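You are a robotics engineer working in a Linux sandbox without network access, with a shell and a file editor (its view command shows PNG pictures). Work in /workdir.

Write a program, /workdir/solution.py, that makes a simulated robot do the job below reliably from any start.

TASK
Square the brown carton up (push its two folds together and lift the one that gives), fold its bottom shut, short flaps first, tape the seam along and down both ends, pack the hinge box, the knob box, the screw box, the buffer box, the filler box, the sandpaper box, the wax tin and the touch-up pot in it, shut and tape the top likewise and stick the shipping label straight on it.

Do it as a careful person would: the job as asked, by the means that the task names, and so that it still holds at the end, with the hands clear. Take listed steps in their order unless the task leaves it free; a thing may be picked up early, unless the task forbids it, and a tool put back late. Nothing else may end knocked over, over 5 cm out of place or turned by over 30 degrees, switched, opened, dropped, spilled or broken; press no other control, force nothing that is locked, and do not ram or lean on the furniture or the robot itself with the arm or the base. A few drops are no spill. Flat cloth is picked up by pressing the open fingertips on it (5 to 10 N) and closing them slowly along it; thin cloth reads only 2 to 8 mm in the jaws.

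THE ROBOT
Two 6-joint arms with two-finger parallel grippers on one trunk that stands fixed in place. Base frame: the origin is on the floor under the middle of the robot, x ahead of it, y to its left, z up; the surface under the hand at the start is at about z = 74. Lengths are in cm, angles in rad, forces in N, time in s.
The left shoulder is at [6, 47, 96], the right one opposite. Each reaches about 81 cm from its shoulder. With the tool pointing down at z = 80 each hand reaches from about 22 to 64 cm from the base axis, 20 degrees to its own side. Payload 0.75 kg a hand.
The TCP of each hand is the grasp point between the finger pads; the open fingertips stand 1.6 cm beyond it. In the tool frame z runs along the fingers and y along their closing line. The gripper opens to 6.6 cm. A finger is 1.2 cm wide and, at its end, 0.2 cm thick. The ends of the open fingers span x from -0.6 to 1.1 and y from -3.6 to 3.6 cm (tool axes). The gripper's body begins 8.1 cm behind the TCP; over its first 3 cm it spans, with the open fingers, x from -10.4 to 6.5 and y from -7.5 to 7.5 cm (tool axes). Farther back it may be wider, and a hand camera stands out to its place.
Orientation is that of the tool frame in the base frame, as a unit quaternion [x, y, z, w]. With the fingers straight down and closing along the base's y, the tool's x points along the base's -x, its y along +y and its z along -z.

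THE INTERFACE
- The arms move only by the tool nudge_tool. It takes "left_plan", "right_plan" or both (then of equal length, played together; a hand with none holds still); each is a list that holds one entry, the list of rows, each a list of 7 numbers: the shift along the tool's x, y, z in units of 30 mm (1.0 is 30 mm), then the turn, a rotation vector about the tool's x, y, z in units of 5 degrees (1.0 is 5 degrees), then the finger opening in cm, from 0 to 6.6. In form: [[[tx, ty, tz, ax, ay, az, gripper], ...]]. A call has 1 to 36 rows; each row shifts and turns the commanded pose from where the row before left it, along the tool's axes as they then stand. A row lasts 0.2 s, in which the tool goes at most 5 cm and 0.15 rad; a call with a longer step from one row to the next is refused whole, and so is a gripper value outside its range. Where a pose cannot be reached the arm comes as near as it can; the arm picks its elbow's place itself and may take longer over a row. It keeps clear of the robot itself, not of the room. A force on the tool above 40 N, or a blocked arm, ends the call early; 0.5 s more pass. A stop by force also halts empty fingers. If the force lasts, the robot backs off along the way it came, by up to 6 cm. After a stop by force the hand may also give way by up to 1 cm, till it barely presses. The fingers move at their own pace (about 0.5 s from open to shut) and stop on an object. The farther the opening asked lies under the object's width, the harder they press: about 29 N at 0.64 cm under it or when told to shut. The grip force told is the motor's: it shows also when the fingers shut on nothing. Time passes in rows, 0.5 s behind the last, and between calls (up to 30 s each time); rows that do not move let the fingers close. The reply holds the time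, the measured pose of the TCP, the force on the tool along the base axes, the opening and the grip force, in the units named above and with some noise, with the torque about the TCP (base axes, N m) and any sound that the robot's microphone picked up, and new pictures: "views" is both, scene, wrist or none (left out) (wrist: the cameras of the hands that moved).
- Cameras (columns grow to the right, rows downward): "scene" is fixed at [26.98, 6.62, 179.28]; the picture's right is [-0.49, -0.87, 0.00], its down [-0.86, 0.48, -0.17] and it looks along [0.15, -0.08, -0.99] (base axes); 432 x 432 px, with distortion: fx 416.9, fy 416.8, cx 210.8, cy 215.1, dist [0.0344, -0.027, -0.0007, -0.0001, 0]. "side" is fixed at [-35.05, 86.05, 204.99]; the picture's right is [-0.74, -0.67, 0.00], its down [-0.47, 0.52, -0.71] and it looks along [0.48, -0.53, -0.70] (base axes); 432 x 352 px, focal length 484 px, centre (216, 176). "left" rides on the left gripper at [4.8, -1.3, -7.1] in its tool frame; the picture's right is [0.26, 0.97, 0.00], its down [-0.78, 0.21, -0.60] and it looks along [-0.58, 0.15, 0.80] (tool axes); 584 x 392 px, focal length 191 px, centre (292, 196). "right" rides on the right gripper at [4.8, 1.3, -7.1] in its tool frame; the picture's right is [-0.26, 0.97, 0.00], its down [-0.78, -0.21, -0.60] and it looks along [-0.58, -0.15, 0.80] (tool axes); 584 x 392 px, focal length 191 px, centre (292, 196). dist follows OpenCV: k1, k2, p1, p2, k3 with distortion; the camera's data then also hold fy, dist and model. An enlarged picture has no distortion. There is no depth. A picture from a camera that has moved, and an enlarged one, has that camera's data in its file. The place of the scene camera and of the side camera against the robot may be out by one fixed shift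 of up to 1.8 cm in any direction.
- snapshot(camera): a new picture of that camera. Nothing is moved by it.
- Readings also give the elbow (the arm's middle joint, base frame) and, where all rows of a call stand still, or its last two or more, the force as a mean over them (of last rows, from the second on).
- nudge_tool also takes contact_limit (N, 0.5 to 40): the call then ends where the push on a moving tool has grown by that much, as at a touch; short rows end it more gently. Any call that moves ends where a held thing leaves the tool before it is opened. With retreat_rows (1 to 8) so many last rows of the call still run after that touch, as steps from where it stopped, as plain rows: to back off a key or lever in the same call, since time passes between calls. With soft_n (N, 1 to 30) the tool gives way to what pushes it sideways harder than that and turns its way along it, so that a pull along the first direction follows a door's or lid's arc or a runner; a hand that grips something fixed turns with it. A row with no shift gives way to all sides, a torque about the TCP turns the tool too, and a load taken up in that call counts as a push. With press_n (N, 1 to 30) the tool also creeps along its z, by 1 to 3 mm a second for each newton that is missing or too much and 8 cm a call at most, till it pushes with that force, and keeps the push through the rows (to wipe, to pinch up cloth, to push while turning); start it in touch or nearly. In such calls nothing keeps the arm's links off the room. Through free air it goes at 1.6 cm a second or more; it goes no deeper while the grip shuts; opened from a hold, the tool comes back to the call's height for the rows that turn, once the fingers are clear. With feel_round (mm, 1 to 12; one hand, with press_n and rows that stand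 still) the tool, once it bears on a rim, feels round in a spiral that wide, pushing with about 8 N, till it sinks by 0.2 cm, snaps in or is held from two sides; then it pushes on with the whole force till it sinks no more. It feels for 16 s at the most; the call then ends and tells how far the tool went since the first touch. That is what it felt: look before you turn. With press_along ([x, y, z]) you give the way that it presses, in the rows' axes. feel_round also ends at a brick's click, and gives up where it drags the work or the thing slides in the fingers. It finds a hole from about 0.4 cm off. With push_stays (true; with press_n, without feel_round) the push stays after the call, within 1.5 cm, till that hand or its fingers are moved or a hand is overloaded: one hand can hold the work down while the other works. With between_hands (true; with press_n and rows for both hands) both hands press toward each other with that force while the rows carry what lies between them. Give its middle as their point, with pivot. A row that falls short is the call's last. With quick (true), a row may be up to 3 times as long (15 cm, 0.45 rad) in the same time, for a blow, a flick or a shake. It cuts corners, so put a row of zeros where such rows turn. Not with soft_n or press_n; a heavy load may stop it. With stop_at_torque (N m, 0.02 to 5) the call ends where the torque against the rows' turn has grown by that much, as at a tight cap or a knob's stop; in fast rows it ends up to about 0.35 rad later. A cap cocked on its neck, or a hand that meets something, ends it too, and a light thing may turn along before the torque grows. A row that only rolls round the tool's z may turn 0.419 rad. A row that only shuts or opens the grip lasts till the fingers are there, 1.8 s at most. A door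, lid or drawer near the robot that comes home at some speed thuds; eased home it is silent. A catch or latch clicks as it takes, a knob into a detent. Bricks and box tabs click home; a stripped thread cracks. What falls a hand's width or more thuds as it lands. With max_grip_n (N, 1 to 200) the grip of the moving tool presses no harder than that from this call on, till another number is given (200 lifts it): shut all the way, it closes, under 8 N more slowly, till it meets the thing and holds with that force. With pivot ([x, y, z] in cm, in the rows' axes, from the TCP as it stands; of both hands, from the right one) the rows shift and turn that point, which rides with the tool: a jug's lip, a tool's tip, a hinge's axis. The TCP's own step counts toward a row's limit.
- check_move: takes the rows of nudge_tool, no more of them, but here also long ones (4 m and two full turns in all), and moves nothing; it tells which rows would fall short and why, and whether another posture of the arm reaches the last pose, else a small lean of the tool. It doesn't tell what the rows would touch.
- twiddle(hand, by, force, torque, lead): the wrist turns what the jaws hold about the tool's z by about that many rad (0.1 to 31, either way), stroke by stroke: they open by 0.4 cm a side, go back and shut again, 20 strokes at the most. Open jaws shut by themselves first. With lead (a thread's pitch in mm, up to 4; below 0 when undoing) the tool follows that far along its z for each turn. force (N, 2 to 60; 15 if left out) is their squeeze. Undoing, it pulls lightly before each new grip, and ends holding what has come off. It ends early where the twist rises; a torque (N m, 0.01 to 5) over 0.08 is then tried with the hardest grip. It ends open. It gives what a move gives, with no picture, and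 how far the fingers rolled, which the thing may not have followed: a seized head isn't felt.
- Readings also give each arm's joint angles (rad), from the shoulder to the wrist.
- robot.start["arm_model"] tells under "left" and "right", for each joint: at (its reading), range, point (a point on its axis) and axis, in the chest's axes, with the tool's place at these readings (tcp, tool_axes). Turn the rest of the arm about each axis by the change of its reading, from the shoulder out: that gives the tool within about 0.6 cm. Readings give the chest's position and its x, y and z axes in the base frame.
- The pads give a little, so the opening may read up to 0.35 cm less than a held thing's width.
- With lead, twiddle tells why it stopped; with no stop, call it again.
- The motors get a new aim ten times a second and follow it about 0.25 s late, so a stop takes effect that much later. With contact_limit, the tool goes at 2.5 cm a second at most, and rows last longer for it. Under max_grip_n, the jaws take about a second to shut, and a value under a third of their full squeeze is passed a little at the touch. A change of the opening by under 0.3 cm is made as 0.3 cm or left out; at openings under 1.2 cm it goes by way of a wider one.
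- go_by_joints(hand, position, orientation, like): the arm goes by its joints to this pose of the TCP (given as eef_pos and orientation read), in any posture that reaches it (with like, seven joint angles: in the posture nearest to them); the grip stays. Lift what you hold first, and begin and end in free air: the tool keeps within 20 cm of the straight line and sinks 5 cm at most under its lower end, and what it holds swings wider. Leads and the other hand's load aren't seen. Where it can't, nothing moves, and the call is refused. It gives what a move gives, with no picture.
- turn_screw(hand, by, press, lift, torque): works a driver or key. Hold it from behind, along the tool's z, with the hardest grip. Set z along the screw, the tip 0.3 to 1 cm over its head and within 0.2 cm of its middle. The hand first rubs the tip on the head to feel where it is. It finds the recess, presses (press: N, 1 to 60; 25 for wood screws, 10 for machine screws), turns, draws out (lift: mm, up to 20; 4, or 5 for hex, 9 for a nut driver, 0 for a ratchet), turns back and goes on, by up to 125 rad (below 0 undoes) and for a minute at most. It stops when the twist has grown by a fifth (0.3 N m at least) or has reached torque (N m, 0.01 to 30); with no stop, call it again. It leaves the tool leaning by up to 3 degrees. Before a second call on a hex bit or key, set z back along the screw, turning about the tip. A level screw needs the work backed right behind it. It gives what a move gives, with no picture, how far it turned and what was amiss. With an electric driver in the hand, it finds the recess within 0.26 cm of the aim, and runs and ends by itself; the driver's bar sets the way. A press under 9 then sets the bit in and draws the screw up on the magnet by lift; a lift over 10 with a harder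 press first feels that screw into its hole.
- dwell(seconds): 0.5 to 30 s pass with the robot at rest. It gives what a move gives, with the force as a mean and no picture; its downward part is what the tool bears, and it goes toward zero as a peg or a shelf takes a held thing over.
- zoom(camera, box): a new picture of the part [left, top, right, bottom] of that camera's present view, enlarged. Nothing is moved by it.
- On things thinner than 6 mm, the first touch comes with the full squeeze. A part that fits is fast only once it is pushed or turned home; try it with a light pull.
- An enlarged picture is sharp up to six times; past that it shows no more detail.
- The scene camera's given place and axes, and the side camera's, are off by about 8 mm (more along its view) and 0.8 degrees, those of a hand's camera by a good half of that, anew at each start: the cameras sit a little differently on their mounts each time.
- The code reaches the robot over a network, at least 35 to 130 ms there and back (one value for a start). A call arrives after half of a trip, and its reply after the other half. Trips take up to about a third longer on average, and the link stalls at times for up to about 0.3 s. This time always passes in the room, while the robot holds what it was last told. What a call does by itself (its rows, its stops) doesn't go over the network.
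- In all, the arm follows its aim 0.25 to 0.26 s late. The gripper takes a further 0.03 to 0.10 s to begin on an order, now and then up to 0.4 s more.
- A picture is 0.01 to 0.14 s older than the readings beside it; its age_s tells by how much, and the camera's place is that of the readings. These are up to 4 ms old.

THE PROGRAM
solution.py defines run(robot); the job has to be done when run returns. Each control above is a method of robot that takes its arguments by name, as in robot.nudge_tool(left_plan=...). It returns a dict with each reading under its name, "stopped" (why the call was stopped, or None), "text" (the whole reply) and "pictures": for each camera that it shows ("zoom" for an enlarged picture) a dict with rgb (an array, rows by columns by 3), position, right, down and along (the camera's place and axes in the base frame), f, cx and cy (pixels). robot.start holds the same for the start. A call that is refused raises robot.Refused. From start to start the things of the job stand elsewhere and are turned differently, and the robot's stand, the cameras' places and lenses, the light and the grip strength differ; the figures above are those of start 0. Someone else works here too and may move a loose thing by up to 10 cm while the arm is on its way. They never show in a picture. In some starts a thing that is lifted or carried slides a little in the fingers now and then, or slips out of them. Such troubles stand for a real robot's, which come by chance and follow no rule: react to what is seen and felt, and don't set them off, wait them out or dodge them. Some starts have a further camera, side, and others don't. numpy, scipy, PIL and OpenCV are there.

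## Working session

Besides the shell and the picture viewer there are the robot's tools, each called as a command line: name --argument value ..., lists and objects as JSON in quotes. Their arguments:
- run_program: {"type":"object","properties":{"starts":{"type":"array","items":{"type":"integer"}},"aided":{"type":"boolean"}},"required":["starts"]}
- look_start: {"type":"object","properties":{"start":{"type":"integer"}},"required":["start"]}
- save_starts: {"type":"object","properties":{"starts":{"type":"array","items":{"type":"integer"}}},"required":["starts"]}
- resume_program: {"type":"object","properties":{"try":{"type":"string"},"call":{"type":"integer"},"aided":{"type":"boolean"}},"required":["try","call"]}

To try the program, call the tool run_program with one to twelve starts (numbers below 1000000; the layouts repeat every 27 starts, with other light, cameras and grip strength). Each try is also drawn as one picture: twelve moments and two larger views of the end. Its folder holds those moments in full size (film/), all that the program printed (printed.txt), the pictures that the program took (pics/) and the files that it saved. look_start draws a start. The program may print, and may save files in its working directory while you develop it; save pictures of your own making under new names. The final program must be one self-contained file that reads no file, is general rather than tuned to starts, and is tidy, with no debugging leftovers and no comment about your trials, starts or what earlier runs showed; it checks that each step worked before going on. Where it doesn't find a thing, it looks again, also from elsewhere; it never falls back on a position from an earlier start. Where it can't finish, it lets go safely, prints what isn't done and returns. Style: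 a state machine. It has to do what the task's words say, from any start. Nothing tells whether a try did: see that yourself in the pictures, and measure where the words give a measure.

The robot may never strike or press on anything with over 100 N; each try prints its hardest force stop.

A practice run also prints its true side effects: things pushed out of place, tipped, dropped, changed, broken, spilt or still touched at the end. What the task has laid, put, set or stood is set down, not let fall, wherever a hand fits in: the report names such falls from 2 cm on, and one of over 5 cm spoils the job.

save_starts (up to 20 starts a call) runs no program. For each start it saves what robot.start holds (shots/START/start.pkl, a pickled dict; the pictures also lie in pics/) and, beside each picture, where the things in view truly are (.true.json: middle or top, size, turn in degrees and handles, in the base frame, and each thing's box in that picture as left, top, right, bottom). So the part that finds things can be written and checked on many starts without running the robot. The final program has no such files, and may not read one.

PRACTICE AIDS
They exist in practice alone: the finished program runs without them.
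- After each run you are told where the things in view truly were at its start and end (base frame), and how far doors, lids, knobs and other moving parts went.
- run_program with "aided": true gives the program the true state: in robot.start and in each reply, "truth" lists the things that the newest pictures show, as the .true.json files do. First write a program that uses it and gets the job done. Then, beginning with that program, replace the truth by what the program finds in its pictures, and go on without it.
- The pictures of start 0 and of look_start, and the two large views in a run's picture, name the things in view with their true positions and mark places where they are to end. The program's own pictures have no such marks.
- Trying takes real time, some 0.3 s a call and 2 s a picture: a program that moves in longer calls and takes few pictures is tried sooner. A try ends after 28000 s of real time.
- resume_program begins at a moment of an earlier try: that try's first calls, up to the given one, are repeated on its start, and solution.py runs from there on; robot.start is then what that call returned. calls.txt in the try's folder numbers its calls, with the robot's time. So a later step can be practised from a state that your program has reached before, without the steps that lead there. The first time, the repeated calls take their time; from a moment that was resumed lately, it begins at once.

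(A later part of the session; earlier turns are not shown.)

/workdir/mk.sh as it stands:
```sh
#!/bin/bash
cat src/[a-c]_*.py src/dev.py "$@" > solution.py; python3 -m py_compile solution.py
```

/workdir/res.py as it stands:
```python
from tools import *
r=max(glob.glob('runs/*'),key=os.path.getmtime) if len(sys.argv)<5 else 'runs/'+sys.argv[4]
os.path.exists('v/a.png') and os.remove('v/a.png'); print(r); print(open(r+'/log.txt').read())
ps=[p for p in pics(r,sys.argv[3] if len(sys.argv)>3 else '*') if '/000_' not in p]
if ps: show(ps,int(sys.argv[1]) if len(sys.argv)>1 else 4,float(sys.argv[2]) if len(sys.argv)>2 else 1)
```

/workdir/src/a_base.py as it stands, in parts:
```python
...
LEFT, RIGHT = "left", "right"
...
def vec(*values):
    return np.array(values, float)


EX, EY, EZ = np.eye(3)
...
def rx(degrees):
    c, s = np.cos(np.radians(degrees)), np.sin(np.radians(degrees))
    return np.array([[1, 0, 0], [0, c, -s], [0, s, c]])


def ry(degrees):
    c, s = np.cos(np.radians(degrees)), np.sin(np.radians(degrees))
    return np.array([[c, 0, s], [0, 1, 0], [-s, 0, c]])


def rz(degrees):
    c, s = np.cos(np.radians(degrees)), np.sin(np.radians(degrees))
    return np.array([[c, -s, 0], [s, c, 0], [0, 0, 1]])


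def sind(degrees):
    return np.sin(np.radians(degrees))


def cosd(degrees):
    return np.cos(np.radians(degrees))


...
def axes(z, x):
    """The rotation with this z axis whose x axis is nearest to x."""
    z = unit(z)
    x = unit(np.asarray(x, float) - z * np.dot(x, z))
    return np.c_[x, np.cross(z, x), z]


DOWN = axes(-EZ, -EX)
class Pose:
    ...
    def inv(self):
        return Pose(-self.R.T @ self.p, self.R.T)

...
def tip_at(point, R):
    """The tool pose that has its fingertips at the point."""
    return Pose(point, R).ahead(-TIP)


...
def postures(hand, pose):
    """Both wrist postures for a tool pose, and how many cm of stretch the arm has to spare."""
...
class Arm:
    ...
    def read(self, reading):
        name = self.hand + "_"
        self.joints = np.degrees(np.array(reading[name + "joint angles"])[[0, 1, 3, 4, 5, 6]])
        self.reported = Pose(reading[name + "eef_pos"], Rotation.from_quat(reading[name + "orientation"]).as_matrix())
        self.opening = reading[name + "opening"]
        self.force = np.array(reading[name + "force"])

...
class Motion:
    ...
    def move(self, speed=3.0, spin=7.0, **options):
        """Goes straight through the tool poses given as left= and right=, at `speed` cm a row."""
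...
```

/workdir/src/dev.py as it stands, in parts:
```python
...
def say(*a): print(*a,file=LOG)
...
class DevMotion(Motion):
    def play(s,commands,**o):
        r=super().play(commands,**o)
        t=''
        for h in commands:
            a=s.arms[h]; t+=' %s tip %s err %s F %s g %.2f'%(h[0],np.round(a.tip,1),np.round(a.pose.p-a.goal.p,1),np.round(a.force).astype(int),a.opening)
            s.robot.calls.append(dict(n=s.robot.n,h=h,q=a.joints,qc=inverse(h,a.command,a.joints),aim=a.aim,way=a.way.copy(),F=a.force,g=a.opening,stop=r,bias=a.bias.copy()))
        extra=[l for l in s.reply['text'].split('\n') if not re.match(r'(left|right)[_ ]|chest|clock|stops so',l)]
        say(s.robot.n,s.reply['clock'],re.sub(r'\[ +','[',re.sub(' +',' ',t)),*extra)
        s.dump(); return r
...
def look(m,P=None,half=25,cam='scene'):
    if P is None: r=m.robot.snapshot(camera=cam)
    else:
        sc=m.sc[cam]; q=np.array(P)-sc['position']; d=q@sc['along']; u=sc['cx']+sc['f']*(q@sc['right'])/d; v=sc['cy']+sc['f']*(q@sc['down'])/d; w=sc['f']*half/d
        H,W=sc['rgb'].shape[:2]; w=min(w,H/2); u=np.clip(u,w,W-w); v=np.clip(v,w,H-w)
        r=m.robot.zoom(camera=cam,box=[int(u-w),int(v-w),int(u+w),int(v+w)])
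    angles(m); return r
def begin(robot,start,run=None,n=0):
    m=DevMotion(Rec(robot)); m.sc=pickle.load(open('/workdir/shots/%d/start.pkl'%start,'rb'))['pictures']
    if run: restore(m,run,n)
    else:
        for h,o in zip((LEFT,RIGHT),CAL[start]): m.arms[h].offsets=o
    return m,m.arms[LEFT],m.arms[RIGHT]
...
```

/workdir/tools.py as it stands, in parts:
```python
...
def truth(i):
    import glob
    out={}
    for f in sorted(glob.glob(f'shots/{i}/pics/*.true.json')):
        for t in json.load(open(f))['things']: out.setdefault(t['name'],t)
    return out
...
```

View /workdir/v/a.png

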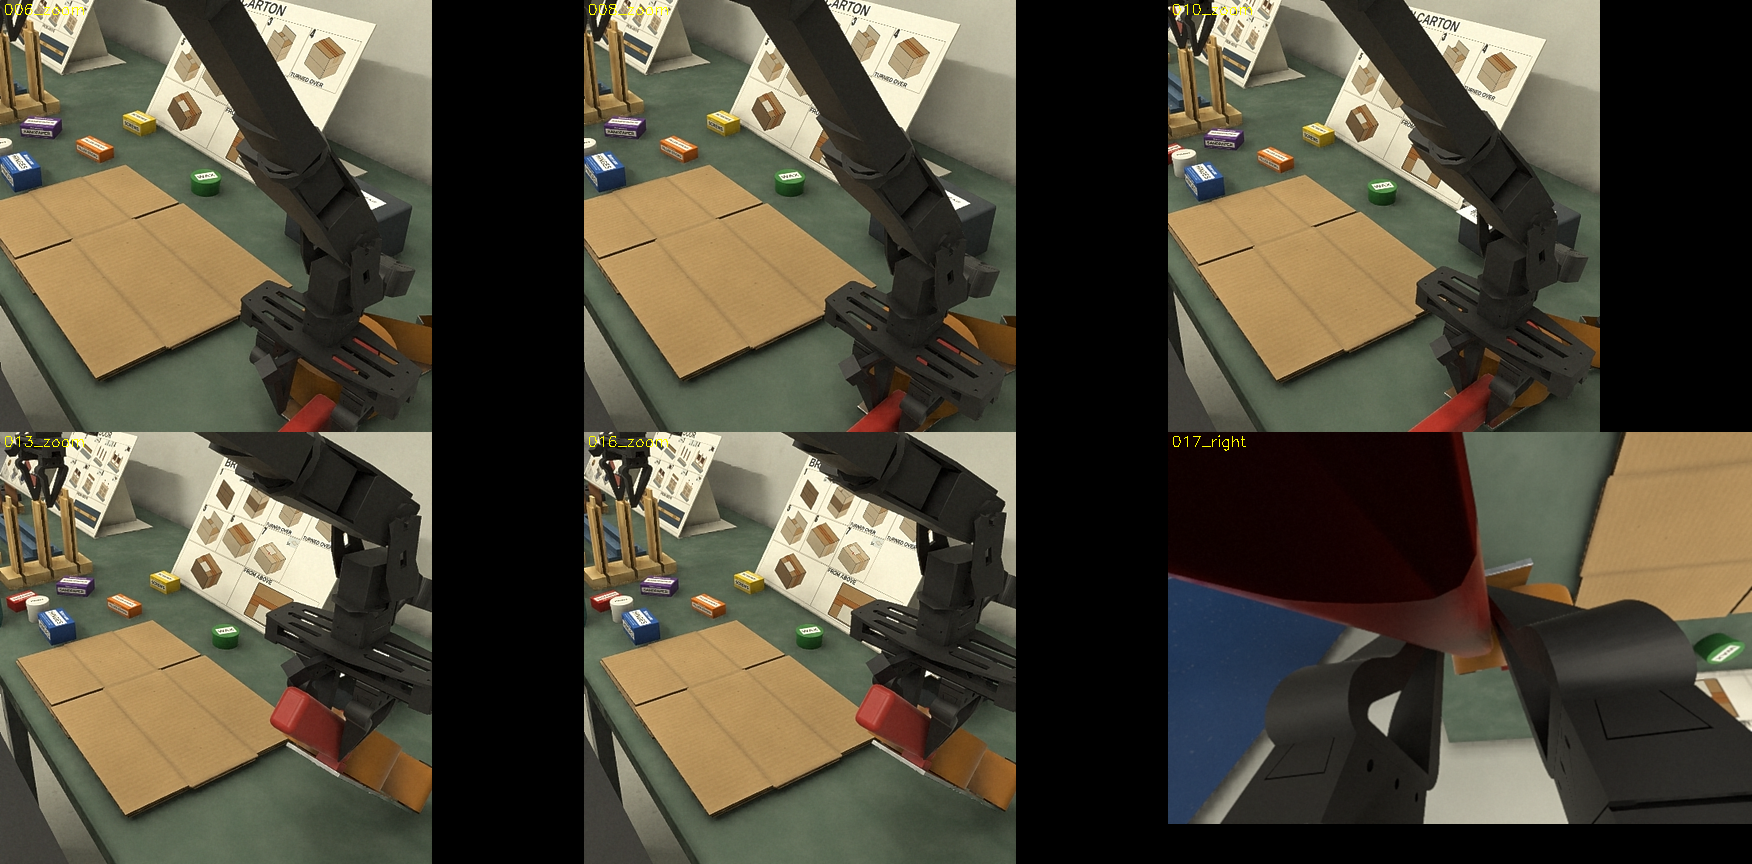

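```bash
cd /workdir; cat > exp/e4.py <<'E'
def gun_at(p,t,n,phi):
    x=-(cosd(phi)*t+sind(phi)*n); y=-(sind(phi)*t-cosd(phi)*n)
    Rg=np.c_[x,y,np.cross(x,y)]
    return Pose(p-Rg@vec(14.1,-5.15,0),Rg)
def run(robot):
    m,L,R=begin(robot,2,'017_start2',14)
    G=Pose((44,-45.5,88.2),rz(10)@ry(42)); hold=G.inv()@R.pose
    say(hold.p,hold.R)
    def at(y,z,phi): return gun_at(vec(38,y,z),EY,EZ,phi)@hold
    say(postures(RIGHT,at(-25,80,80)))
    L.grip=0
    RL=rx(-30)@DOWN
    m.move(right=R.goal+vec(0,0,12),left=tip_at((41,6,82),RL),speed=2)
    m.move(right=at(-27,86,80),left=tip_at((41,6,74.3),RL),speed=2,spin=4)
    c=vec(38,-22,82)
    m.move(right=at(-27,78.5,80),speed=1.5)
    look(m,c,16); say(m.robot.truth['red tape gun'])
    for z in (77,76.4,76):
        m.move(right=at(-27,z,80),speed=.5)
    look(m,c,16)
    m.move(right=at(-22,76,80),speed=.7)
    look(m,c,16)
    m.move(right=at(-14,76,80),speed=.7)
    look(m,c,16)
    m.move(right=at(-9,80,80),speed=.7)
    look(m,c+vec(0,5,0),16)
    look(m,cam='left')
    say(m.robot.truth.keys())
E
./mk.sh exp/e4.py
```

```text
(no output)
```

resume_program --try "017_start2" --call 14 --aided true

```text
start 2: the program ran to its end; ended at 45 s after 16 calls; force stops 0; side effects: kit gun is still touched; picture: runs/018_start2/film.png
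truly, at the start (base frame, cm): brown carton middle [41.0, -3.5, 74.2], turned -90.0 degrees; hinge box middle [37.1, 13.9, 75.8], turned -92.0 degrees; brown carton inside top [36.5, -3.5, 82.8], turned -90.0 degrees; knob box middle [27.5, 25.7, 76.0], turned 158.0 degrees; screw box middle [65.2, 21.4, 75.4], turned -83.0 degrees; buffer box middle [35.7, 29.5, 75.1], turned -169.0 degrees; filler box middle [52.3, 16.1, 75.1], turned -78.0 degrees; sandpaper box middle [47.8, 30.5, 75.2], turned -45.0 degrees; wax tin middle [61.5, -5.5, 75.3], turned -15.0 degrees; touch-up pot middle [36.5, 22.1, 76.0], turned -11.0 degrees; shipping label middle [65.5, -28.0, 81.5], turned -90.0 degrees; brown carton back bottom flap middle [31.6, -20.5, 75.2], turned to 0.0 degrees (shut 90.0, open 0.0); brown carton front bottom flap middle [31.6, -3.5, 74.2], turned to 0.0 degrees (shut 90.0, open 0.0); end rail middle [39.0, 42.5, 84.3], turned -90.0 degrees; brown carton left bottom flap middle [32.0, 0.0, 74.9], turned to 0.0 degrees (shut 90.0, open 0.0); brown carton back wall middle [41.0, -20.5, 75.2], turned to 178.0 degrees (shut 90.0, open 0.0)
truly, at the end (base frame, cm): brown carton middle [41.1, -3.5, 74.2], turned -90.0 degrees; hinge box middle [37.1, 13.9, 75.8], turned -92.0 degrees; brown carton inside top [36.6, -3.5, 82.8], turned -90.0 degrees; knob box middle [27.5, 25.7, 76.0], turned 158.0 degrees; screw box middle [65.2, 21.4, 75.4], turned -83.0 degrees; buffer box middle [35.7, 29.5, 75.1], turned -169.0 degrees; filler box middle [52.3, 16.1, 75.1], turned -78.0 degrees; sandpaper box middle [47.8, 30.5, 75.2], turned -45.0 degrees; wax tin middle [61.5, -5.5, 75.3], turned -15.0 degrees; touch-up pot middle [36.5, 22.1, 76.0], turned -11.0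 degrees; shipping label middle [65.5, -28.0, 81.5], turned -90.0 degrees; brown carton left wall middle [41.1, 0.0, 74.9], turned to 2.0 degrees (shut 90.0, open 0.0); red tape gun middle [37.9, -11.0, 94.5], turned -95.0 degrees; brown carton left top flap middle [50.1, -0.1, 74.9], turned to 0.0 degrees (shut 90.0, open 0.0); brown carton left bottom flap middle [32.1, 0.0, 74.9], turned to 0.0 degrees (shut 90.0, open 0.0); brown carton front top flap middle [50.4, -3.6, 74.2], turned to -0.0 degrees (shut 90.0, open 0.0)
truly, parts that move: brown carton back bottom flap turns from 90 (shut) to 0 (open) degrees: 0 at the start, 0 to 0 on the way, 0 at the end; brown carton front bottom flap turns from 90 (shut) to 0 (open) degrees: 0 at the start, 0 to 0 on the way, 0 at the end; brown carton left bottom flap turns from 90 (shut) to 0 (open) degrees: 0 at the start, 0 to 0 on the way, 0 at the end; brown carton back wall turns from 90 (shut) to 0 (open) degrees: 178 at the start, 178 to 178 on the way, 178 at the end; brown carton right wall turns from 90 (shut) to 0 (open) degrees: 2 at the start, 2 to 2 on the way, 2 at the end; brown carton right bottom flap turns from 90 (shut) to 0 (open) degrees: -0 at the start, -0 to -0 on the way, -0 at the end; brown carton right top flap turns from 90 (shut) to 0 (open) degrees: -0 at the start, -0 to -0 on the way, -0 at the end; brown carton left wall turns from 90 (shut) to 0 (open) degrees: 2 at the start, 2 to 2 on the way, 2 at the end
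```

```bash
cd /workdir; python3 res.py 3 1
```

```text
runs/018_start2
[-4.26 -2.37 -0.46] [[-0.75 -0.01  0.66]
 [ 0.    1.    0.01]
 [-0.66  0.01 -0.75]]
([array([ 55.15,  -3.11, 122.68, -59.88,  52.99, -93.78]), array([ 55.15,  -3.11, 122.68, 120.12, -52.99,  86.22])], np.float64(26.431682619295728))
15 21.1  l tip [41.3 6. 82.6] err [0.3 -0. 0.6] F [-5 6 2] g 0.00 r tip [41.1 -48.8 101.2] err [-0.2 -0.3 -0.6] F [1 -1 -9] g 2.18
17 31.2  l tip [41.3 5.6 75. ] err [0.3 -0.4 0.7] F [-6 5 3] g 0.00 r tip [39.6 -26.7 103.1] err [-0.1 0. -0.4] F [4 6 -4] g 2.18
18 32.8  r tip [39.4 -26.7 96.2] err [-0.2 0.1 0.1] F [1 0 -2] g 2.18
    front top flap 0 | left bottom flap 0 | left top flap 0 | left wall 2 brown carton [41.0, -3.5, 74.2] yaw -90.0 tilt 0 red tape gun [37.9, -28.9, 92.9] yaw -92.0 tilt 90
{'name': 'red tape gun', 'centre': [37.9, -28.9, 92.9], 'size': [30.7, 12.5, 5.8], 'yaw': -92.0, 'tilt': 90, 'foot_top_z': [76.8, 109.0], 'handles': [[38.0, -25.8, 101.9]], 'n': 19}
20 34.2  r tip [39.4 -26.7 94.6] err [-0.2 0. 0.1] F [0 0 -1] g 2.18
21 35.2  r tip [39.5 -26.6 94.2] err [-0.1 0.1 0.2] F [0 0 2] g 2.18
22 36.1  r tip [39.6 -26.5 94.2] err [-0. 0.2 0.6] F [-1 0 6] g 2.18
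    front top flap -0 | left bottom flap 0 | left top flap 0 | left wall 2 brown carton [41.0, -3.5, 74.5] yaw -90.0 tilt 2 red tape gun [38.2, -28.8, 91.0] yaw -87.0 tilt 91
24 38.6  r tip [39.8 -21.8 94.3] err [0.1 -0. 0.7] F [-1 -6 3] g 2.18
    front top flap -0 | left bottom flap 0 | left top flap 0 | left wall 2 brown carton [41.1, -3.5, 74.5] yaw -90.0 tilt 2 red tape gun [38.3, -24.0, 91.1] yaw -89.0 tilt 90
26 41.8  r tip [39.8 -13.7 94.4] err [0.1 0.1 0.8] F [-2 -6 3] g 2.18
    front top flap -0 | left bottom flap 0 | left top flap 0 | left wall 2 brown carton [41.1, -3.5, 74.2] yaw -90.0 tilt 0 red tape gun [38.3, -15.9, 91.3] yaw -88.0 tilt 91
28 44.5  r tip [39.5 -8.8 97.5] err [-0.1 -0.1 -0. ] F [-3 -8 -5] g 2.18
    front top flap -0 | left bottom flap 0 | left top flap 0 | left wall 2 brown carton [41.1, -3.5, 74.2] yaw -90.0 tilt 0 red tape gun [37.9, -11.0, 94.5] yaw -95.0 tilt 89
    front top flap -0 | left bottom flap 0 | left top flap 0 | left wall 2 brown carton [41.1, -3.5, 74.2] yaw -90.0 tilt 0 red tape gun [37.9, -11.0, 94.5] yaw -95.0 tilt 89
dict_keys(['brown carton', 'hinge box', 'brown carton inside', 'knob box', 'screw box', 'buffer box', 'filler box', 'sandpaper box', 'wax tin', 'touch-up pot', 'shipping label', 'red tape gun', 'end rail', 'middle rail', 'brown carton right wall', 'brown carton left wall', 'brown carton left top flap', 'brown carton left bottom flap', 'brown carton front top flap'])
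```

View /workdir/v/a.png

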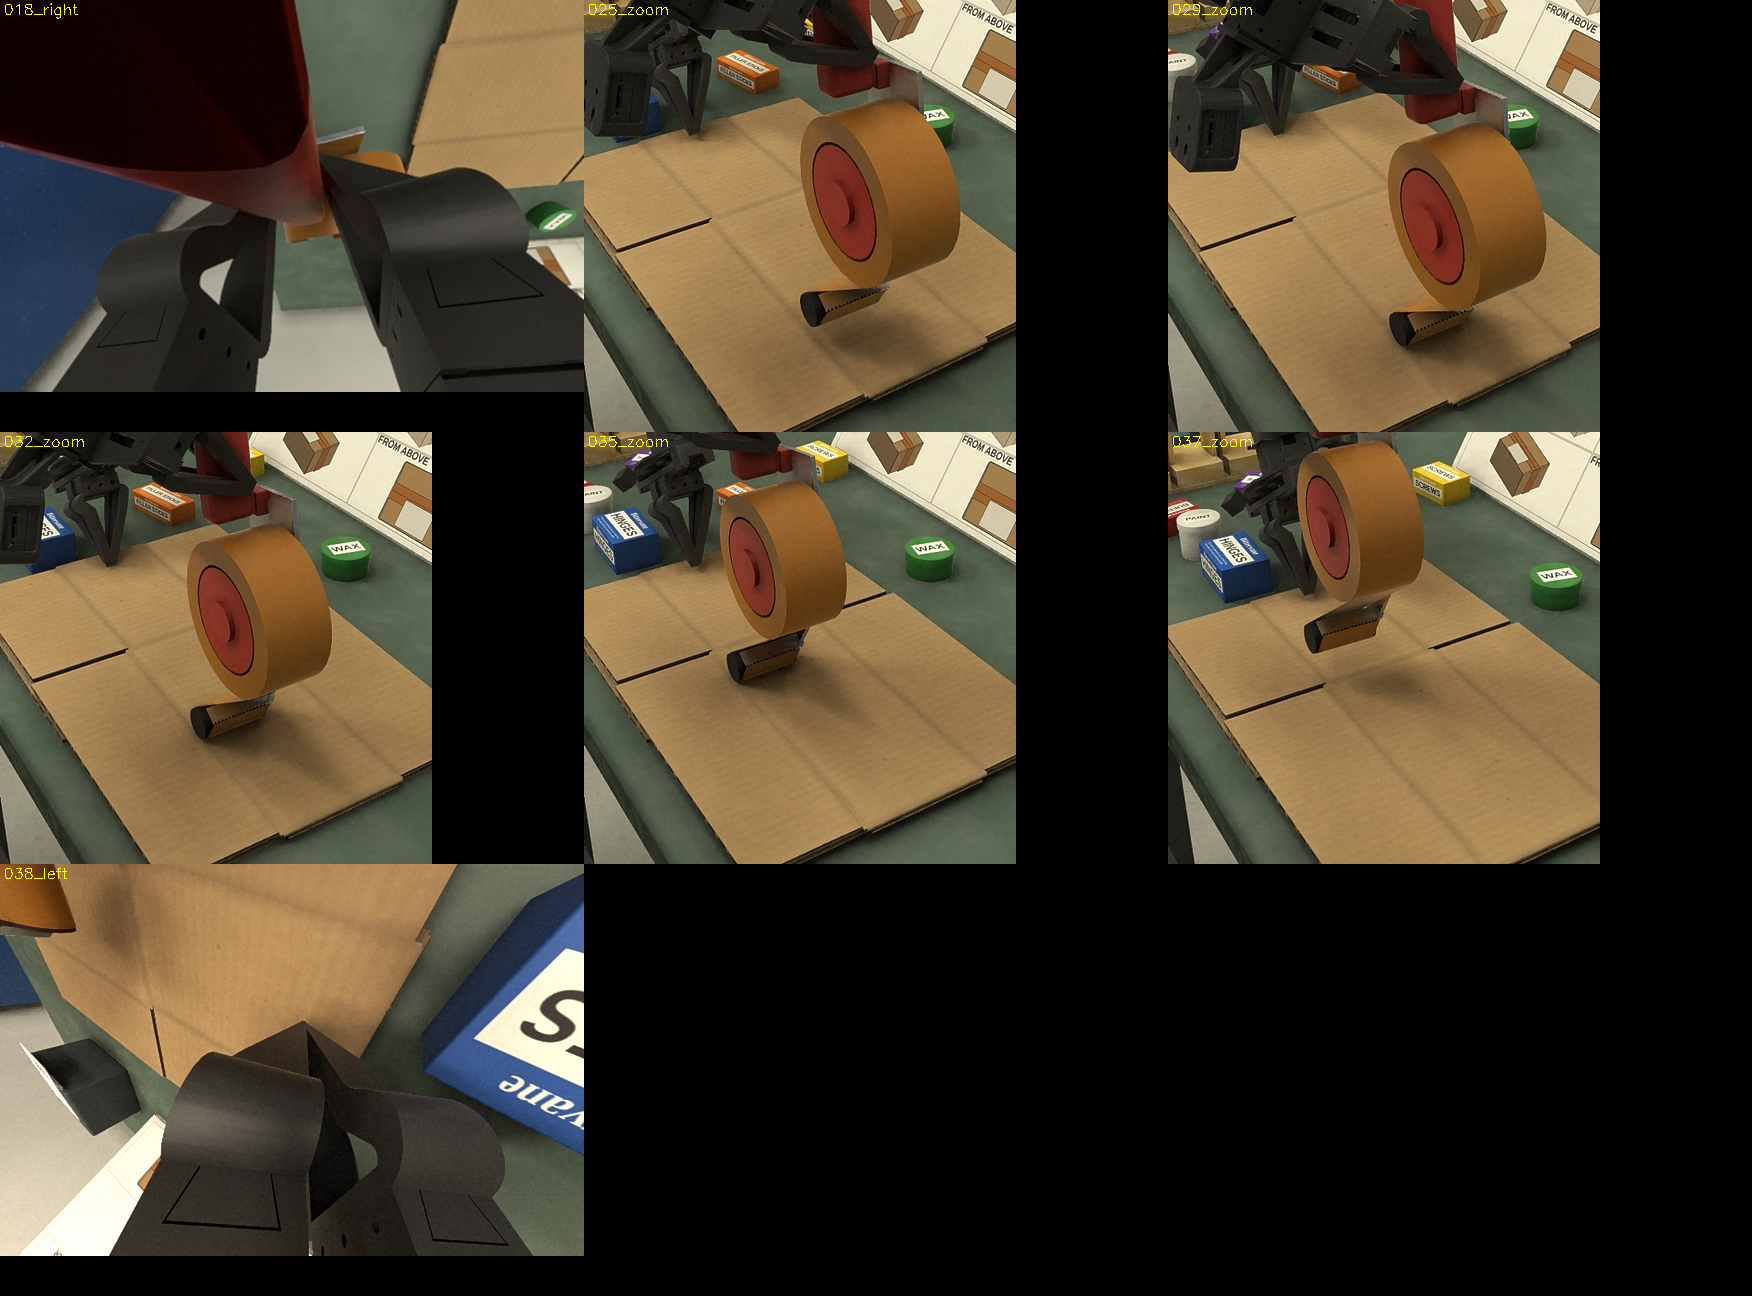

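```bash
cd /workdir; cat > exp/e4.py <<'E'
def gun_at(p,t,n,phi):
    x=-(cosd(phi)*t+sind(phi)*n); y=-(sind(phi)*t-cosd(phi)*n)
    Rg=np.c_[x,y,np.cross(x,y)]
    return Pose(p-Rg@vec(14.1,-5.15,0),Rg)
def run(robot):
    m,L,R=begin(robot,2,'018_start2',22)
    hold=Pose((-4.26,-2.37,-.46),axes((.66,.01,-.75),(-.75,0,-.66)))
    def at(y,z,phi): return gun_at(vec(38,y,z),EY,EZ,phi)@hold
    m.move(right=at(-27,75,80),speed=.3)
    m.robot.dwell(seconds=1)
    look(m,vec(38,-27,77),6)
    m.move(right=at(-22,75,80),speed=.5)
    look(m,vec(38,-24,77),8)
    m.move(right=at(-22,77,80),speed=.7)
    m.move(right=at(-27,77.5,50),speed=1.5,spin=4)
    m.move(right=at(-27,75.3,50),speed=.5)
    look(m,vec(38,-27,77),6)
    m.move(right=at(-22,75.3,50),speed=.5)
    look(m,vec(38,-24,77),8)
    m.move(right=at(-22,79,50),speed=.5)
    look(m,vec(38,-24,77),8)
E
./mk.sh exp/e4.py
```

```text
(no output)
```

resume_program --try "018_start2" --call 22 --aided true

```text
start 2: the program ran to its end; ended at 53 s after 13 calls; force stops 0; side effects: kit gun is still touched; picture: runs/019_start2/film.png
truly, at the start (base frame, cm): brown carton middle [41.0, -3.5, 74.2], turned -90.0 degrees; hinge box middle [37.1, 13.9, 75.8], turned -92.0 degrees; brown carton inside top [36.5, -3.5, 82.8], turned -90.0 degrees; knob box middle [27.5, 25.7, 76.0], turned 158.0 degrees; screw box middle [65.2, 21.4, 75.4], turned -83.0 degrees; buffer box middle [35.7, 29.5, 75.1], turned -169.0 degrees; filler box middle [52.3, 16.1, 75.1], turned -78.0 degrees; sandpaper box middle [47.8, 30.5, 75.2], turned -45.0 degrees; wax tin middle [61.5, -5.5, 75.3], turned -15.0 degrees; touch-up pot middle [36.5, 22.1, 76.0], turned -11.0 degrees; shipping label middle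 [65.5, -28.0, 81.5], turned -90.0 degrees; brown carton back bottom flap middle [31.6, -20.5, 75.2], turned to 0.0 degrees (shut 90.0, open 0.0); brown carton front bottom flap middle [31.6, -3.5, 74.2], turned to 0.0 degrees (shut 90.0, open 0.0); end rail middle [39.0, 42.5, 84.3], turned -90.0 degrees; brown carton left bottom flap middle [32.0, 0.0, 74.9], turned to 0.0 degrees (shut 90.0, open 0.0); brown carton back wall middle [41.0, -20.5, 75.2], turned to 178.0 degrees (shut 90.0, open 0.0)
truly, at the end (base frame, cm): brown carton middle [41.1, -3.5, 74.2], turned -91.0 degrees; hinge box middle [37.1, 13.9, 75.8], turned -92.0 degrees; brown carton inside top [36.7, -3.5, 82.8], turned -91.0 degrees; knob box middle [27.5, 25.7, 76.0], turned 158.0 degrees; screw box middle [65.2, 21.4, 75.4], turned -83.0 degrees; buffer box middle [35.7, 29.5, 75.1], turned -169.0 degrees; filler box middle [52.3, 16.1, 75.1], turned -78.0 degrees; sandpaper box middle [47.8, 30.5, 75.2], turned -45.0 degrees; wax tin middle [61.5, -5.5, 75.3], turned -15.0 degrees; touch-up pot middle [36.5, 22.1, 76.0], turned -11.0 degrees; shipping label middle [65.5, -28.0, 81.5], turned -90.0 degrees; brown carton left wall middle [41.2, 0.0, 74.9], turned to 2.0 degrees (shut 90.0, open 0.0); red tape gun middle [37.9, -16.6, 92.3], turned -92.0 degrees; brown carton left top flap middle [50.2, -0.1, 74.9], turned to 0.0 degrees (shut 90.0, open 0.0); brown carton left bottom flap middle [32.2, 0.1, 74.9], turned to 0.0 degrees (shut 90.0, open 0.0); brown carton front top flap middle [50.5, -3.6, 74.2], turned to -0.0 degrees (shut 90.0, open 0.0)
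truly, parts that move: brown carton back bottom flap turns from 90 (shut) to 0 (open) degrees: 0 at the start, 0 to 0 on the way, 0 at the end; brown carton front bottom flap turns from 90 (shut) to 0 (open) degrees: 0 at the start, 0 to 0 on the way, 0 at the end; brown carton left bottom flap turns from 90 (shut) to 0 (open) degrees: 0 at the start, 0 to 0 on the way, 0 at the end; brown carton back wall turns from 90 (shut) to 0 (open) degrees: 178 at the start, 178 to 178 on the way, 178 at the end; brown carton right wall turns from 90 (shut) to 0 (open) degrees: 2 at the start, 2 to 2 on the way, 2 at the end; brown carton left wall turns from 90 (shut) to 0 (open) degrees: 2 at the start, 2 to 2 on the way, 2 at the end; brown carton left top flap turns from 90 (shut) to 0 (open) degrees: 0 at the start, 0 to 0 on the way, 0 at the end; brown carton front top flap turns from 90 (shut) to 0 (open) degrees: 0 at the start, 0 to 0 on the way, -0 at the end
```

```bash
cd /workdir; python3 res.py 3 1 '*zoom'
```

```text
runs/019_start2
23 37.5  r tip [40. -26.4 94. ] err [0.3 0.3 1.5] F [-1 -1 15] g 2.18
    front top flap -0 | left bottom flap 0 | left top flap 0 | left wall 2 brown carton [41.1, -3.5, 74.6] yaw -90.0 tilt 2 red tape gun [38.5, -28.7, 90.9] yaw -94.0 tilt 90
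26 42.0  r tip [40.1 -21.6 94.1] err [0.4 0.1 1.6] F [-2 -6 11] g 2.18
    front top flap -0 | left bottom flap 0 | left top flap 0 | left wall 2 brown carton [41.1, -3.5, 74.6] yaw -91.0 tilt 2 red tape gun [38.6, -23.9, 91.1] yaw -95.0 tilt 89
28 43.3  r tip [39.5 -21.7 94.2] err [-0.2 0.1 -0.3] F [1 0 -8] g 2.18
29 45.6  r tip [39.6 -17.8 92.7] err [-0. 0.2 0.1] F [-3 -6 -4] g 2.18
30 47.2  r tip [39.9 -17.7 91.3] err [0.2 0.3 0.9] F [1 1 6] g 2.20
    front top flap -0 | left bottom flap 0 | left top flap 0 | left wall 2 brown carton [41.1, -3.6, 74.5] yaw -91.0 tilt 2 red tape gun [38.3, -21.5, 90.2] yaw -92.0 tilt 90
32 50.0  r tip [39.9 -13. 91.1] err [0.3 -0. 0.7] F [-3 -8 3] g 2.20
    front top flap -0 | left bottom flap 0 | left top flap 0 | left wall 2 brown carton [41.1, -3.6, 74.5] yaw -91.0 tilt 2 red tape gun [38.3, -16.7, 90.2] yaw -92.0 tilt 90
34 52.4  r tip [39.6 -12.9 93.6] err [-0.1 0.1 -0.4] F [0 0 -9] g 2.18
    front top flap -0 | left bottom flap 0 | left top flap 0 | left wall 2 brown carton [41.1, -3.5, 74.2] yaw -91.0 tilt 0 red tape gun [37.9, -16.6, 92.3] yaw -92.0 tilt 90
```

View /workdir/v/a.png

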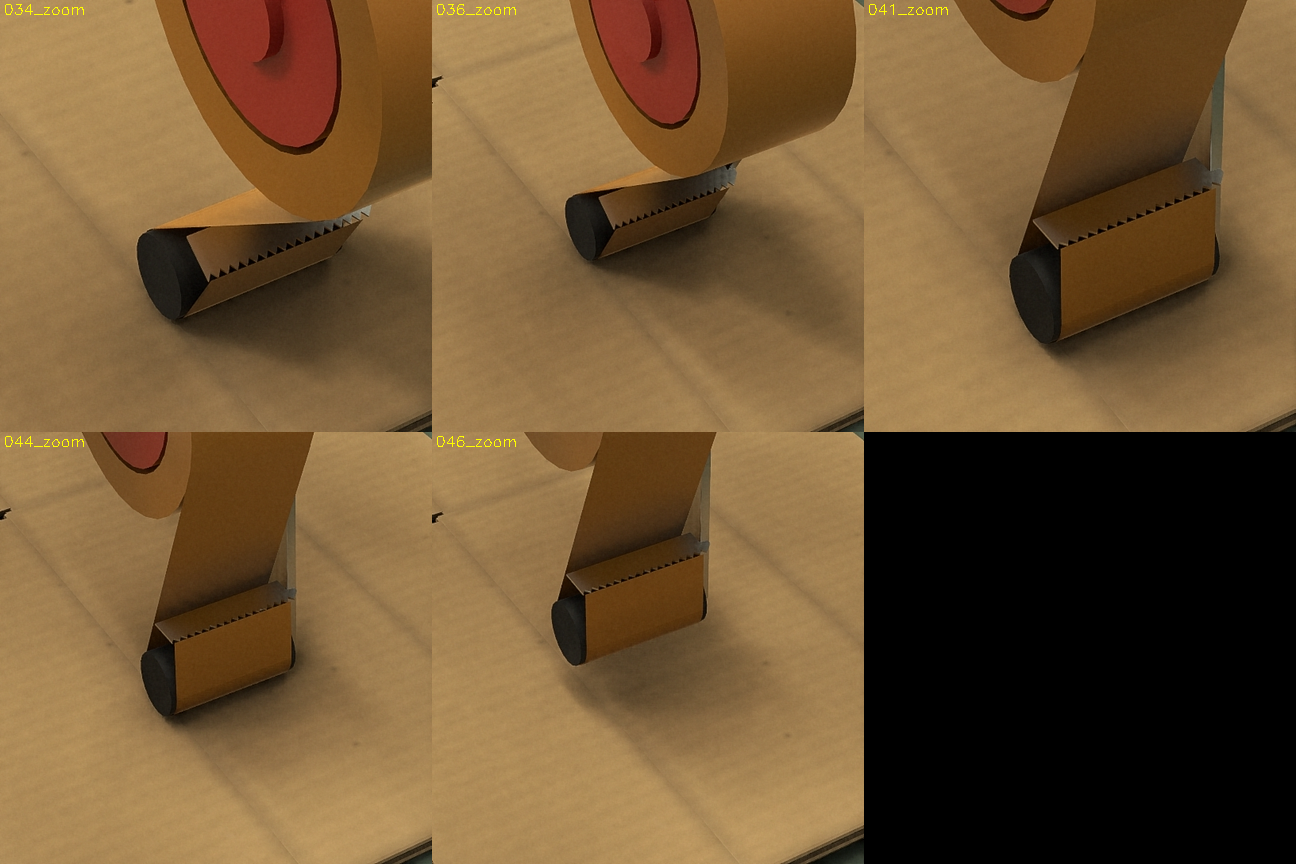

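```bash
cd /workdir; cat > exp/e4.py <<'E'
def gun_at(p,t,n,phi):
    x=-(cosd(phi)*t+sind(phi)*n); y=-(sind(phi)*t-cosd(phi)*n)
    Rg=np.c_[x,y,np.cross(x,y)]
    return Pose(p-Rg@vec(14.1,-5.15,0),Rg)
def run(robot):
    m,L,R=begin(robot,2,'019_start2',34)
    hold=Pose((-4.26,-2.37,-.46),axes((.66,.01,-.75),(-.75,0,-.66)))
    def at(x,y,z,phi,t=EY): return gun_at(vec(x,y,z),t,EZ,phi)@hold
    m.move(left=[L.goal+vec(0,0,10),L.goal+vec(-5,15,20)],right=at(41,-22,80,120),speed=3,spin=5)
    m.move(right=at(41,-22,75.3,120),speed=.7)
    m.move(right=at(41,-17,75.3,120),speed=.7)
    look(m,vec(41,-19,77),10)
    m.move(right=at(41,-17,80,120),speed=1)
    t=rz(70)@EY
    say(postures(RIGHT,at(43,0,80,70,t)))
    m.move(right=at(43,-1,80,70,t),speed=2,spin=5)
    m.move(right=at(43,-1,75.2,70,t),speed=.7)
    look(m,vec(41,0,77),10)
    m.move(right=at(37.5,1,75.2,70,t),speed=.7)
    look(m,vec(41,0,77),10)
    m.move(right=at(35,2,78,70,t),speed=.7)
    look(m,vec(41,0,77),10)
    look(m,cam='left')
E
./mk.sh exp/e4.py
```

```text
(no output)
```

resume_program --try "019_start2" --call 34

```text
start 2: the program ran to its end; ended at 73 s after 13 calls; force stops 0; side effects: kit gun is still touched; picture: runs/020_start2/film.png
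truly, at the start (base frame, cm): brown carton middle [41.0, -3.5, 74.2], turned -90.0 degrees; hinge box middle [37.1, 13.9, 75.8], turned -92.0 degrees; brown carton inside top [36.5, -3.5, 82.8], turned -90.0 degrees; knob box middle [27.5, 25.7, 76.0], turned 158.0 degrees; screw box middle [65.2, 21.4, 75.4], turned -83.0 degrees; buffer box middle [35.7, 29.5, 75.1], turned -169.0 degrees; filler box middle [52.3, 16.1, 75.1], turned -78.0 degrees; sandpaper box middle [47.8, 30.5, 75.2], turned -45.0 degrees; wax tin middle [61.5, -5.5, 75.3], turned -15.0 degrees; touch-up pot middle [36.5, 22.1, 76.0], turned -11.0 degrees; shipping label middle [65.5, -28.0, 81.5], turned -90.0 degrees; brown carton back bottom flap middle [31.6, -20.5, 75.2], turned to 0.0 degrees (shut 90.0, open 0.0); brown carton front bottom flap middle [31.6, -3.5, 74.2], turned to 0.0 degrees (shut 90.0, open 0.0); end rail middle [39.0, 42.5, 84.3], turned -90.0 degrees; brown carton left bottom flap middle [32.0, 0.0, 74.9], turned to 0.0 degrees (shut 90.0, open 0.0); brown carton back wall middle [41.0, -20.5, 75.2], turned to 178.0 degrees (shut 90.0, open 0.0)
truly, at the end (base frame, cm): brown carton middle [41.1, -3.5, 74.2], turned -91.0 degrees; hinge box middle [37.1, 13.9, 75.8], turned -92.0 degrees; brown carton inside top [36.7, -3.5, 82.8], turned -91.0 degrees; knob box middle [27.5, 25.7, 76.0], turned 158.0 degrees; screw box middle [65.2, 21.4, 75.4], turned -83.0 degrees; buffer box middle [35.7, 29.5, 75.1], turned -169.0 degrees; filler box middle [52.3, 16.1, 75.1], turned -78.0 degrees; sandpaper box middle [47.8, 30.5, 75.2], turned -45.0 degrees; wax tin middle [61.5, -5.5, 75.3], turned -15.0 degrees; touch-up pot middle [36.5, 22.1, 76.0], turned -11.0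 degrees; shipping label middle [65.5, -28.0, 81.5], turned -90.0 degrees; red tape gun middle [35.1, 1.5, 91.2], turned -39.0 degrees; brown carton left wall middle [41.2, 0.0, 74.9], turned to 2.0 degrees (shut 90.0, open 0.0); brown carton left bottom flap middle [32.2, 0.1, 74.9], turned to 0.0 degrees (shut 90.0, open 0.0); brown carton left top flap middle [50.2, -0.1, 74.9], turned to 0.0 degrees (shut 90.0, open 0.0); brown carton front bottom flap middle [31.8, -3.4, 74.2], turned to 0.0 degrees (shut 90.0, open 0.0)
truly, parts that move: brown carton back bottom flap turns from 90 (shut) to 0 (open) degrees: 0 at the start, 0 to 0 on the way, 0 at the end; brown carton front bottom flap turns from 90 (shut) to 0 (open) degrees: 0 at the start, 0 to 0 on the way, 0 at the end; brown carton left bottom flap turns from 90 (shut) to 0 (open) degrees: 0 at the start, 0 to 0 on the way, 0 at the end; brown carton back wall turns from 90 (shut) to 0 (open) degrees: 178 at the start, 178 to 178 on the way, 178 at the end; brown carton left wall turns from 90 (shut) to 0 (open) degrees: 2 at the start, 2 to 2 on the way, 2 at the end; brown carton left top flap turns from 90 (shut) to 0 (open) degrees: 0 at the start, 0 to 0 on the way, 0 at the end; brown carton front top flap turns from 90 (shut) to 0 (open) degrees: -0 at the start, -0 to -0 on the way, -0 at the end; brown carton right wall turns from 90 (shut) to 0 (open) degrees: 2 at the start, 2 to 2 on the way, 2 at the end
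```

```bash
cd /workdir; python3 res.py 3 .9
```

```text
runs/020_start2
35 56.3  l tip [41.2 6. 84.5] err [5.2 -15. -9.8] F [0 1 -4] g 0.00 r tip [42.3 -31.7 92.9] err [-0.4 1.4 -0.6] F [6 4 -7] g 2.18
36 58.3  r tip [42.5 -32.4 89.3] err [-0.2 0.7 0.5] F [1 0 6] g 2.23
37 60.6  r tip [42.5 -27.3 89. ] err [-0.2 0.8 0.1] F [-4 -4 3] g 2.29
    
39 62.6  r tip [42.3 -27. 92.4] err [-0.3 1.2 -1.1] F [0 0 -6] g 2.18
([array([ 56.28,  19.89,  92.89, -10.8 ,  15.66, 166.41]), array([ 56.28,  19.89,  92.89, 169.2 , -15.66, -13.59])], np.float64(14.717261044313432))
40 66.4  r tip [40.5 0.2 94. ] err [-0.1 -1.3 -3.1] F [-4 -6 -5] g 2.18
41 68.5  r tip [40.5 1.6 93.6] err [-0.1 -0.1 1.1] F [-2 2 18] g 2.20
    
43 71.1  r tip [35.7 3.3 92.8] err [0.7 -0.4 0.3] F [3 3 8] g 2.38
    
45 73.1  r tip [33.1 4.2 93. ] err [0.6 -0.4 -2.2] F [2 -1 -4] g 2.38
    
    
```

View /workdir/v/a.png

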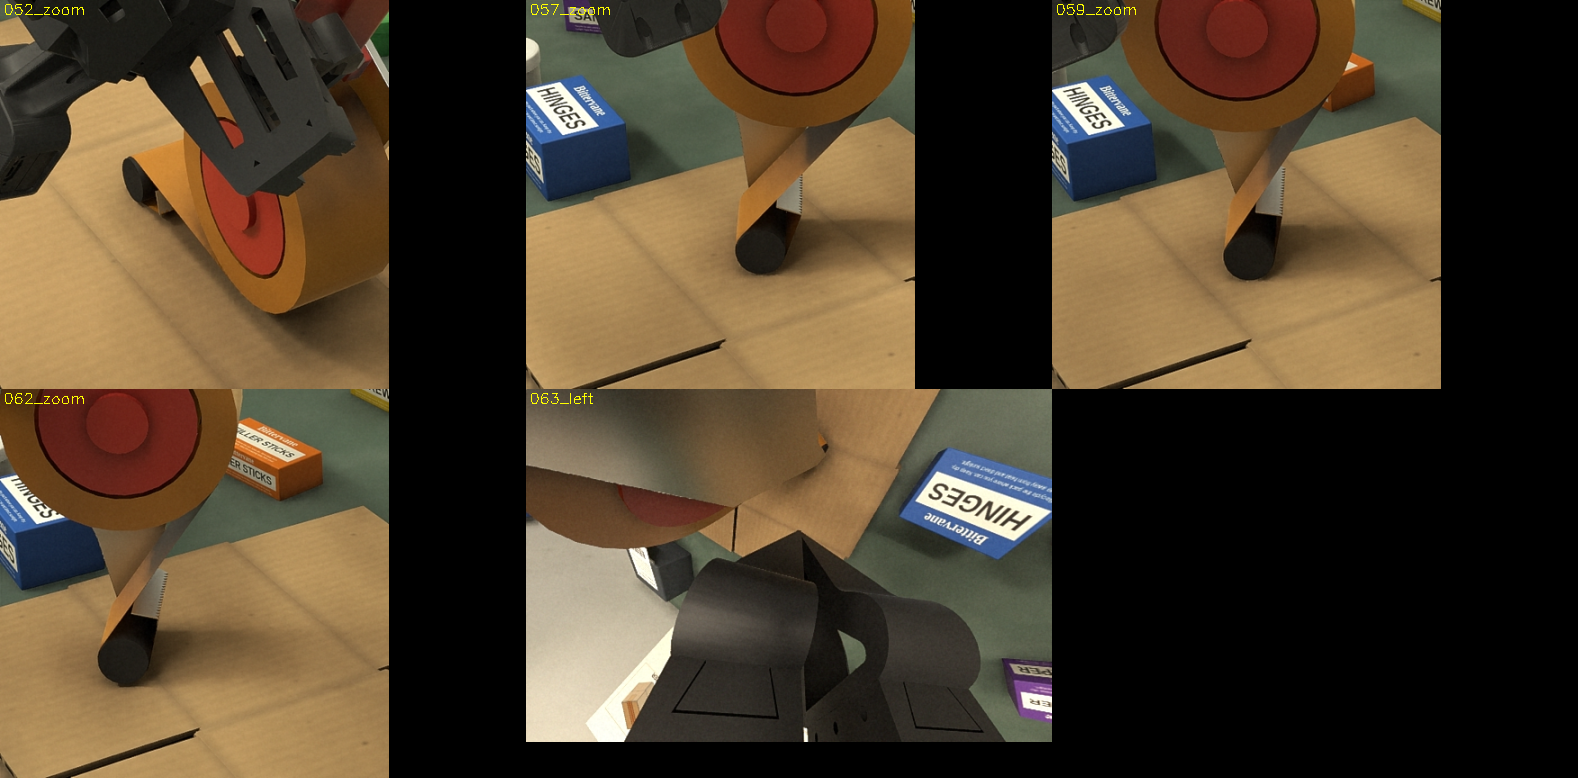

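```bash
cd /workdir; python3 - <<'E'
s=open('src/dev.py').read()
s=s.replace("""r'(left|right)[_ ]|chest|clock|stops so'""","""r'(left|right)_(eef_pos|orientation|force|wrist_torque|opening|gripper_force|joint angles|elbow):|chest|clock|stops so'""")
open('src/dev.py','w').write(s)
s=open('exp/e4.py').read()
s=s[:s.index("    m.move(right=at(41,-22,75.3,120)")]+"    say(m.reply['text']); say({k:v for k,v in m.reply.items() if k not in('text','pictures')})\n"
open('exp/e4b.py','w').write(s)
E
./mk.sh exp/e4b.py
```

```text
(no output)
```

resume_program --try "019_start2" --call 34

```text
start 2: the program ran to its end; ended at 56 s after 1 calls; force stops 0; side effects: kit gun is still touched; picture: runs/021_start2/film.png
truly, at the start (base frame, cm): brown carton middle [41.0, -3.5, 74.2], turned -90.0 degrees; hinge box middle [37.1, 13.9, 75.8], turned -92.0 degrees; brown carton inside top [36.5, -3.5, 82.8], turned -90.0 degrees; knob box middle [27.5, 25.7, 76.0], turned 158.0 degrees; screw box middle [65.2, 21.4, 75.4], turned -83.0 degrees; buffer box middle [35.7, 29.5, 75.1], turned -169.0 degrees; filler box middle [52.3, 16.1, 75.1], turned -78.0 degrees; sandpaper box middle [47.8, 30.5, 75.2], turned -45.0 degrees; wax tin middle [61.5, -5.5, 75.3], turned -15.0 degrees; touch-up pot middle [36.5, 22.1, 76.0], turned -11.0 degrees; shipping label middle [65.5, -28.0, 81.5], turned -90.0 degrees; brown carton back bottom flap middle [31.6, -20.5, 75.2], turned to 0.0 degrees (shut 90.0, open 0.0); brown carton front bottom flap middle [31.6, -3.5, 74.2], turned to 0.0 degrees (shut 90.0, open 0.0); end rail middle [39.0, 42.5, 84.3], turned -90.0 degrees; brown carton left bottom flap middle [32.0, 0.0, 74.9], turned to 0.0 degrees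 (shut 90.0, open 0.0); brown carton back wall middle [41.0, -20.5, 75.2], turned to 178.0 degrees (shut 90.0, open 0.0)
truly, at the end (base frame, cm): brown carton middle [41.1, -3.5, 74.2], turned -91.0 degrees; hinge box middle [37.1, 13.9, 75.8], turned -92.0 degrees; brown carton inside top [36.7, -3.5, 82.8], turned -91.0 degrees; knob box middle [27.5, 25.7, 76.0], turned 158.0 degrees; screw box middle [65.2, 21.4, 75.4], turned -83.0 degrees; buffer box middle [35.7, 29.5, 75.1], turned -169.0 degrees; filler box middle [52.3, 16.1, 75.1], turned -78.0 degrees; sandpaper box middle [47.8, 30.5, 75.2], turned -45.0 degrees; wax tin middle [61.5, -5.5, 75.3], turned -15.0 degrees; touch-up pot middle [36.5, 22.1, 76.0], turned -11.0 degrees; shipping label middle [65.5, -28.0, 81.5], turned -90.0 degrees; red tape gun middle [40.9, -31.2, 89.2], turned 93.0 degrees; brown carton left wall middle [41.2, 0.0, 74.9], turned to 2.0 degrees (shut 90.0, open 0.0); brown carton left bottom flap middle [32.2, 0.1, 74.9], turned to 0.0 degrees (shut 90.0, open 0.0); brown carton left top flap middle [50.2, -0.1, 74.9], turned to 0.0 degrees (shut 90.0, open 0.0); brown carton front bottom flap middle [31.8, -3.4, 74.2], turned to -0.0 degrees (shut 90.0, open 0.0)
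truly, parts that move: brown carton back bottom flap turns from 90 (shut) to 0 (open) degrees: 0 at the start, 0 to 0 on the way, 0 at the end; brown carton front bottom flap turns from 90 (shut) to 0 (open) degrees: 0 at the start, 0 to 0 on the way, -0 at the end; brown carton left bottom flap turns from 90 (shut) to 0 (open) degrees: 0 at the start, 0 to 0 on the way, 0 at the end; brown carton back wall turns from 90 (shut) to 0 (open) degrees: 178 at the start, 178 to 178 on the way, 178 at the end; brown carton left wall turns from 90 (shut) to 0 (open) degrees: 2 at the start, 2 to 2 on the way, 2 at the end; brown carton left top flap turns from 90 (shut) to 0 (open) degrees: 0 at the start, 0 to 0 on the way, 0 at the end; brown carton front top flap turns from 90 (shut) to 0 (open) degrees: -0 at the start, -0 to -0 on the way, -0 at the end
```

```bash
cd /workdir; python3 res.py 3 .9
```

```text
runs/021_start2
35 56.3  l tip [41.2 6. 84.5] err [5.2 -15. -9.8] F [0 1 -4] g 0.00 r tip [42.3 -31.7 92.9] err [-0.4 1.4 -0.6] F [6 4 -7] g 2.18 right hand out of reach, approached as far as the arm can: row 14 (row 14: the arm can't take that pose from this posture; short by 1.0 cm and 0.087 rad) left joints allow a turn about the tool's z of: [3.316, -2.618] right joints allow a turn about the tool's z of: [2.967, -3.316]
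clock: 56.3
left_eef_pos: [40.76, 6.61, 86.03]
left_orientation: [0.023, 0.969, -0.245, 0.002]
left_force: [-0.1, 1.1, -3.8]
left_wrist_torque: [-0.08, -0.13, 0.04]
left_opening: 0.0
left_gripper_force: 15.6
left_joint angles: [0.724, 0.545, 0.0, 1.55, 0.536, 0.785, 0.342]
left_elbow: [21.4, 33.3, 118.6]
right_eef_pos: [41.27, -32.96, 94.56]
right_orientation: [0.888, -0.104, 0.402, -0.199]
right_force: [6.0, 4.0, -7.1]
right_wrist_torque: [-0.05, -0.13, -0.1]
right_opening: 2.18
right_gripper_force: 20.7
right_joint angles: [0.405, -0.206, 0.0, 2.51, -2.642, 0.105, 0.115]
right_elbow: [5.71, -47.1, 126.6]
right hand out of reach, approached as far as the arm can: row 14 (row 14: the arm can't take that pose from this posture; short by 1.0 cm and 0.087 rad)
left joints allow a turn about the tool's z of: [3.316, -2.618]
right joints allow a turn about the tool's z of: [2.967, -3.316]
chest position: [0.01, -0.01, 95.99]
chest axes: [[1.0, 0.0, -0.0001], [0.0, 1.0, 0.0], [0.0001, 0.0, 1.0]]
{'stopped': None, 'clock': 56.3, 'left_eef_pos': [40.76, 6.61, 86.03], 'left_orientation': [0.023, 0.969, -0.245, 0.002], 'left_force': [-0.1, 1.1, -3.8], 'left_wrist_torque': [-0.08, -0.13, 0.04], 'left_opening': 0.0, 'left_gripper_force': 15.6, 'left_joint angles': [0.724, 0.545, 0.0, 1.55, 0.536, 0.785, 0.342], 'left_elbow': [21.4, 33.3, 118.6], 'right_eef_pos': [41.27, -32.96, 94.56], 'right_orientation': [0.888, -0.104, 0.402, -0.199], 'right_force': [6.0, 4.0, -7.1], 'right_wrist_torque': [-0.05, -0.13, -0.1], 'right_opening': 2.18, 'right_gripper_force': 20.7, 'right_joint angles': [0.405, -0.206, 0.0, 2.51, -2.642, 0.105, 0.115], 'right_elbow': [5.71, -47.1, 126.6], 'right hand out of reach, approached as far as the arm can': "row 14 (row 14: the arm can't take that pose from this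 posture; short by 1.0 cm and 0.087 rad)", "left joints allow a turn about the tool's z of": [3.316, -2.618], "right joints allow a turn about the tool's z of": [2.967, -3.316], 'chest position': [0.01, -0.01, 95.99], 'chest axes': [[1.0, 0.0, -0.0001], [0.0, 1.0, 0.0], [0.0001, 0.0, 1.0]]}
```

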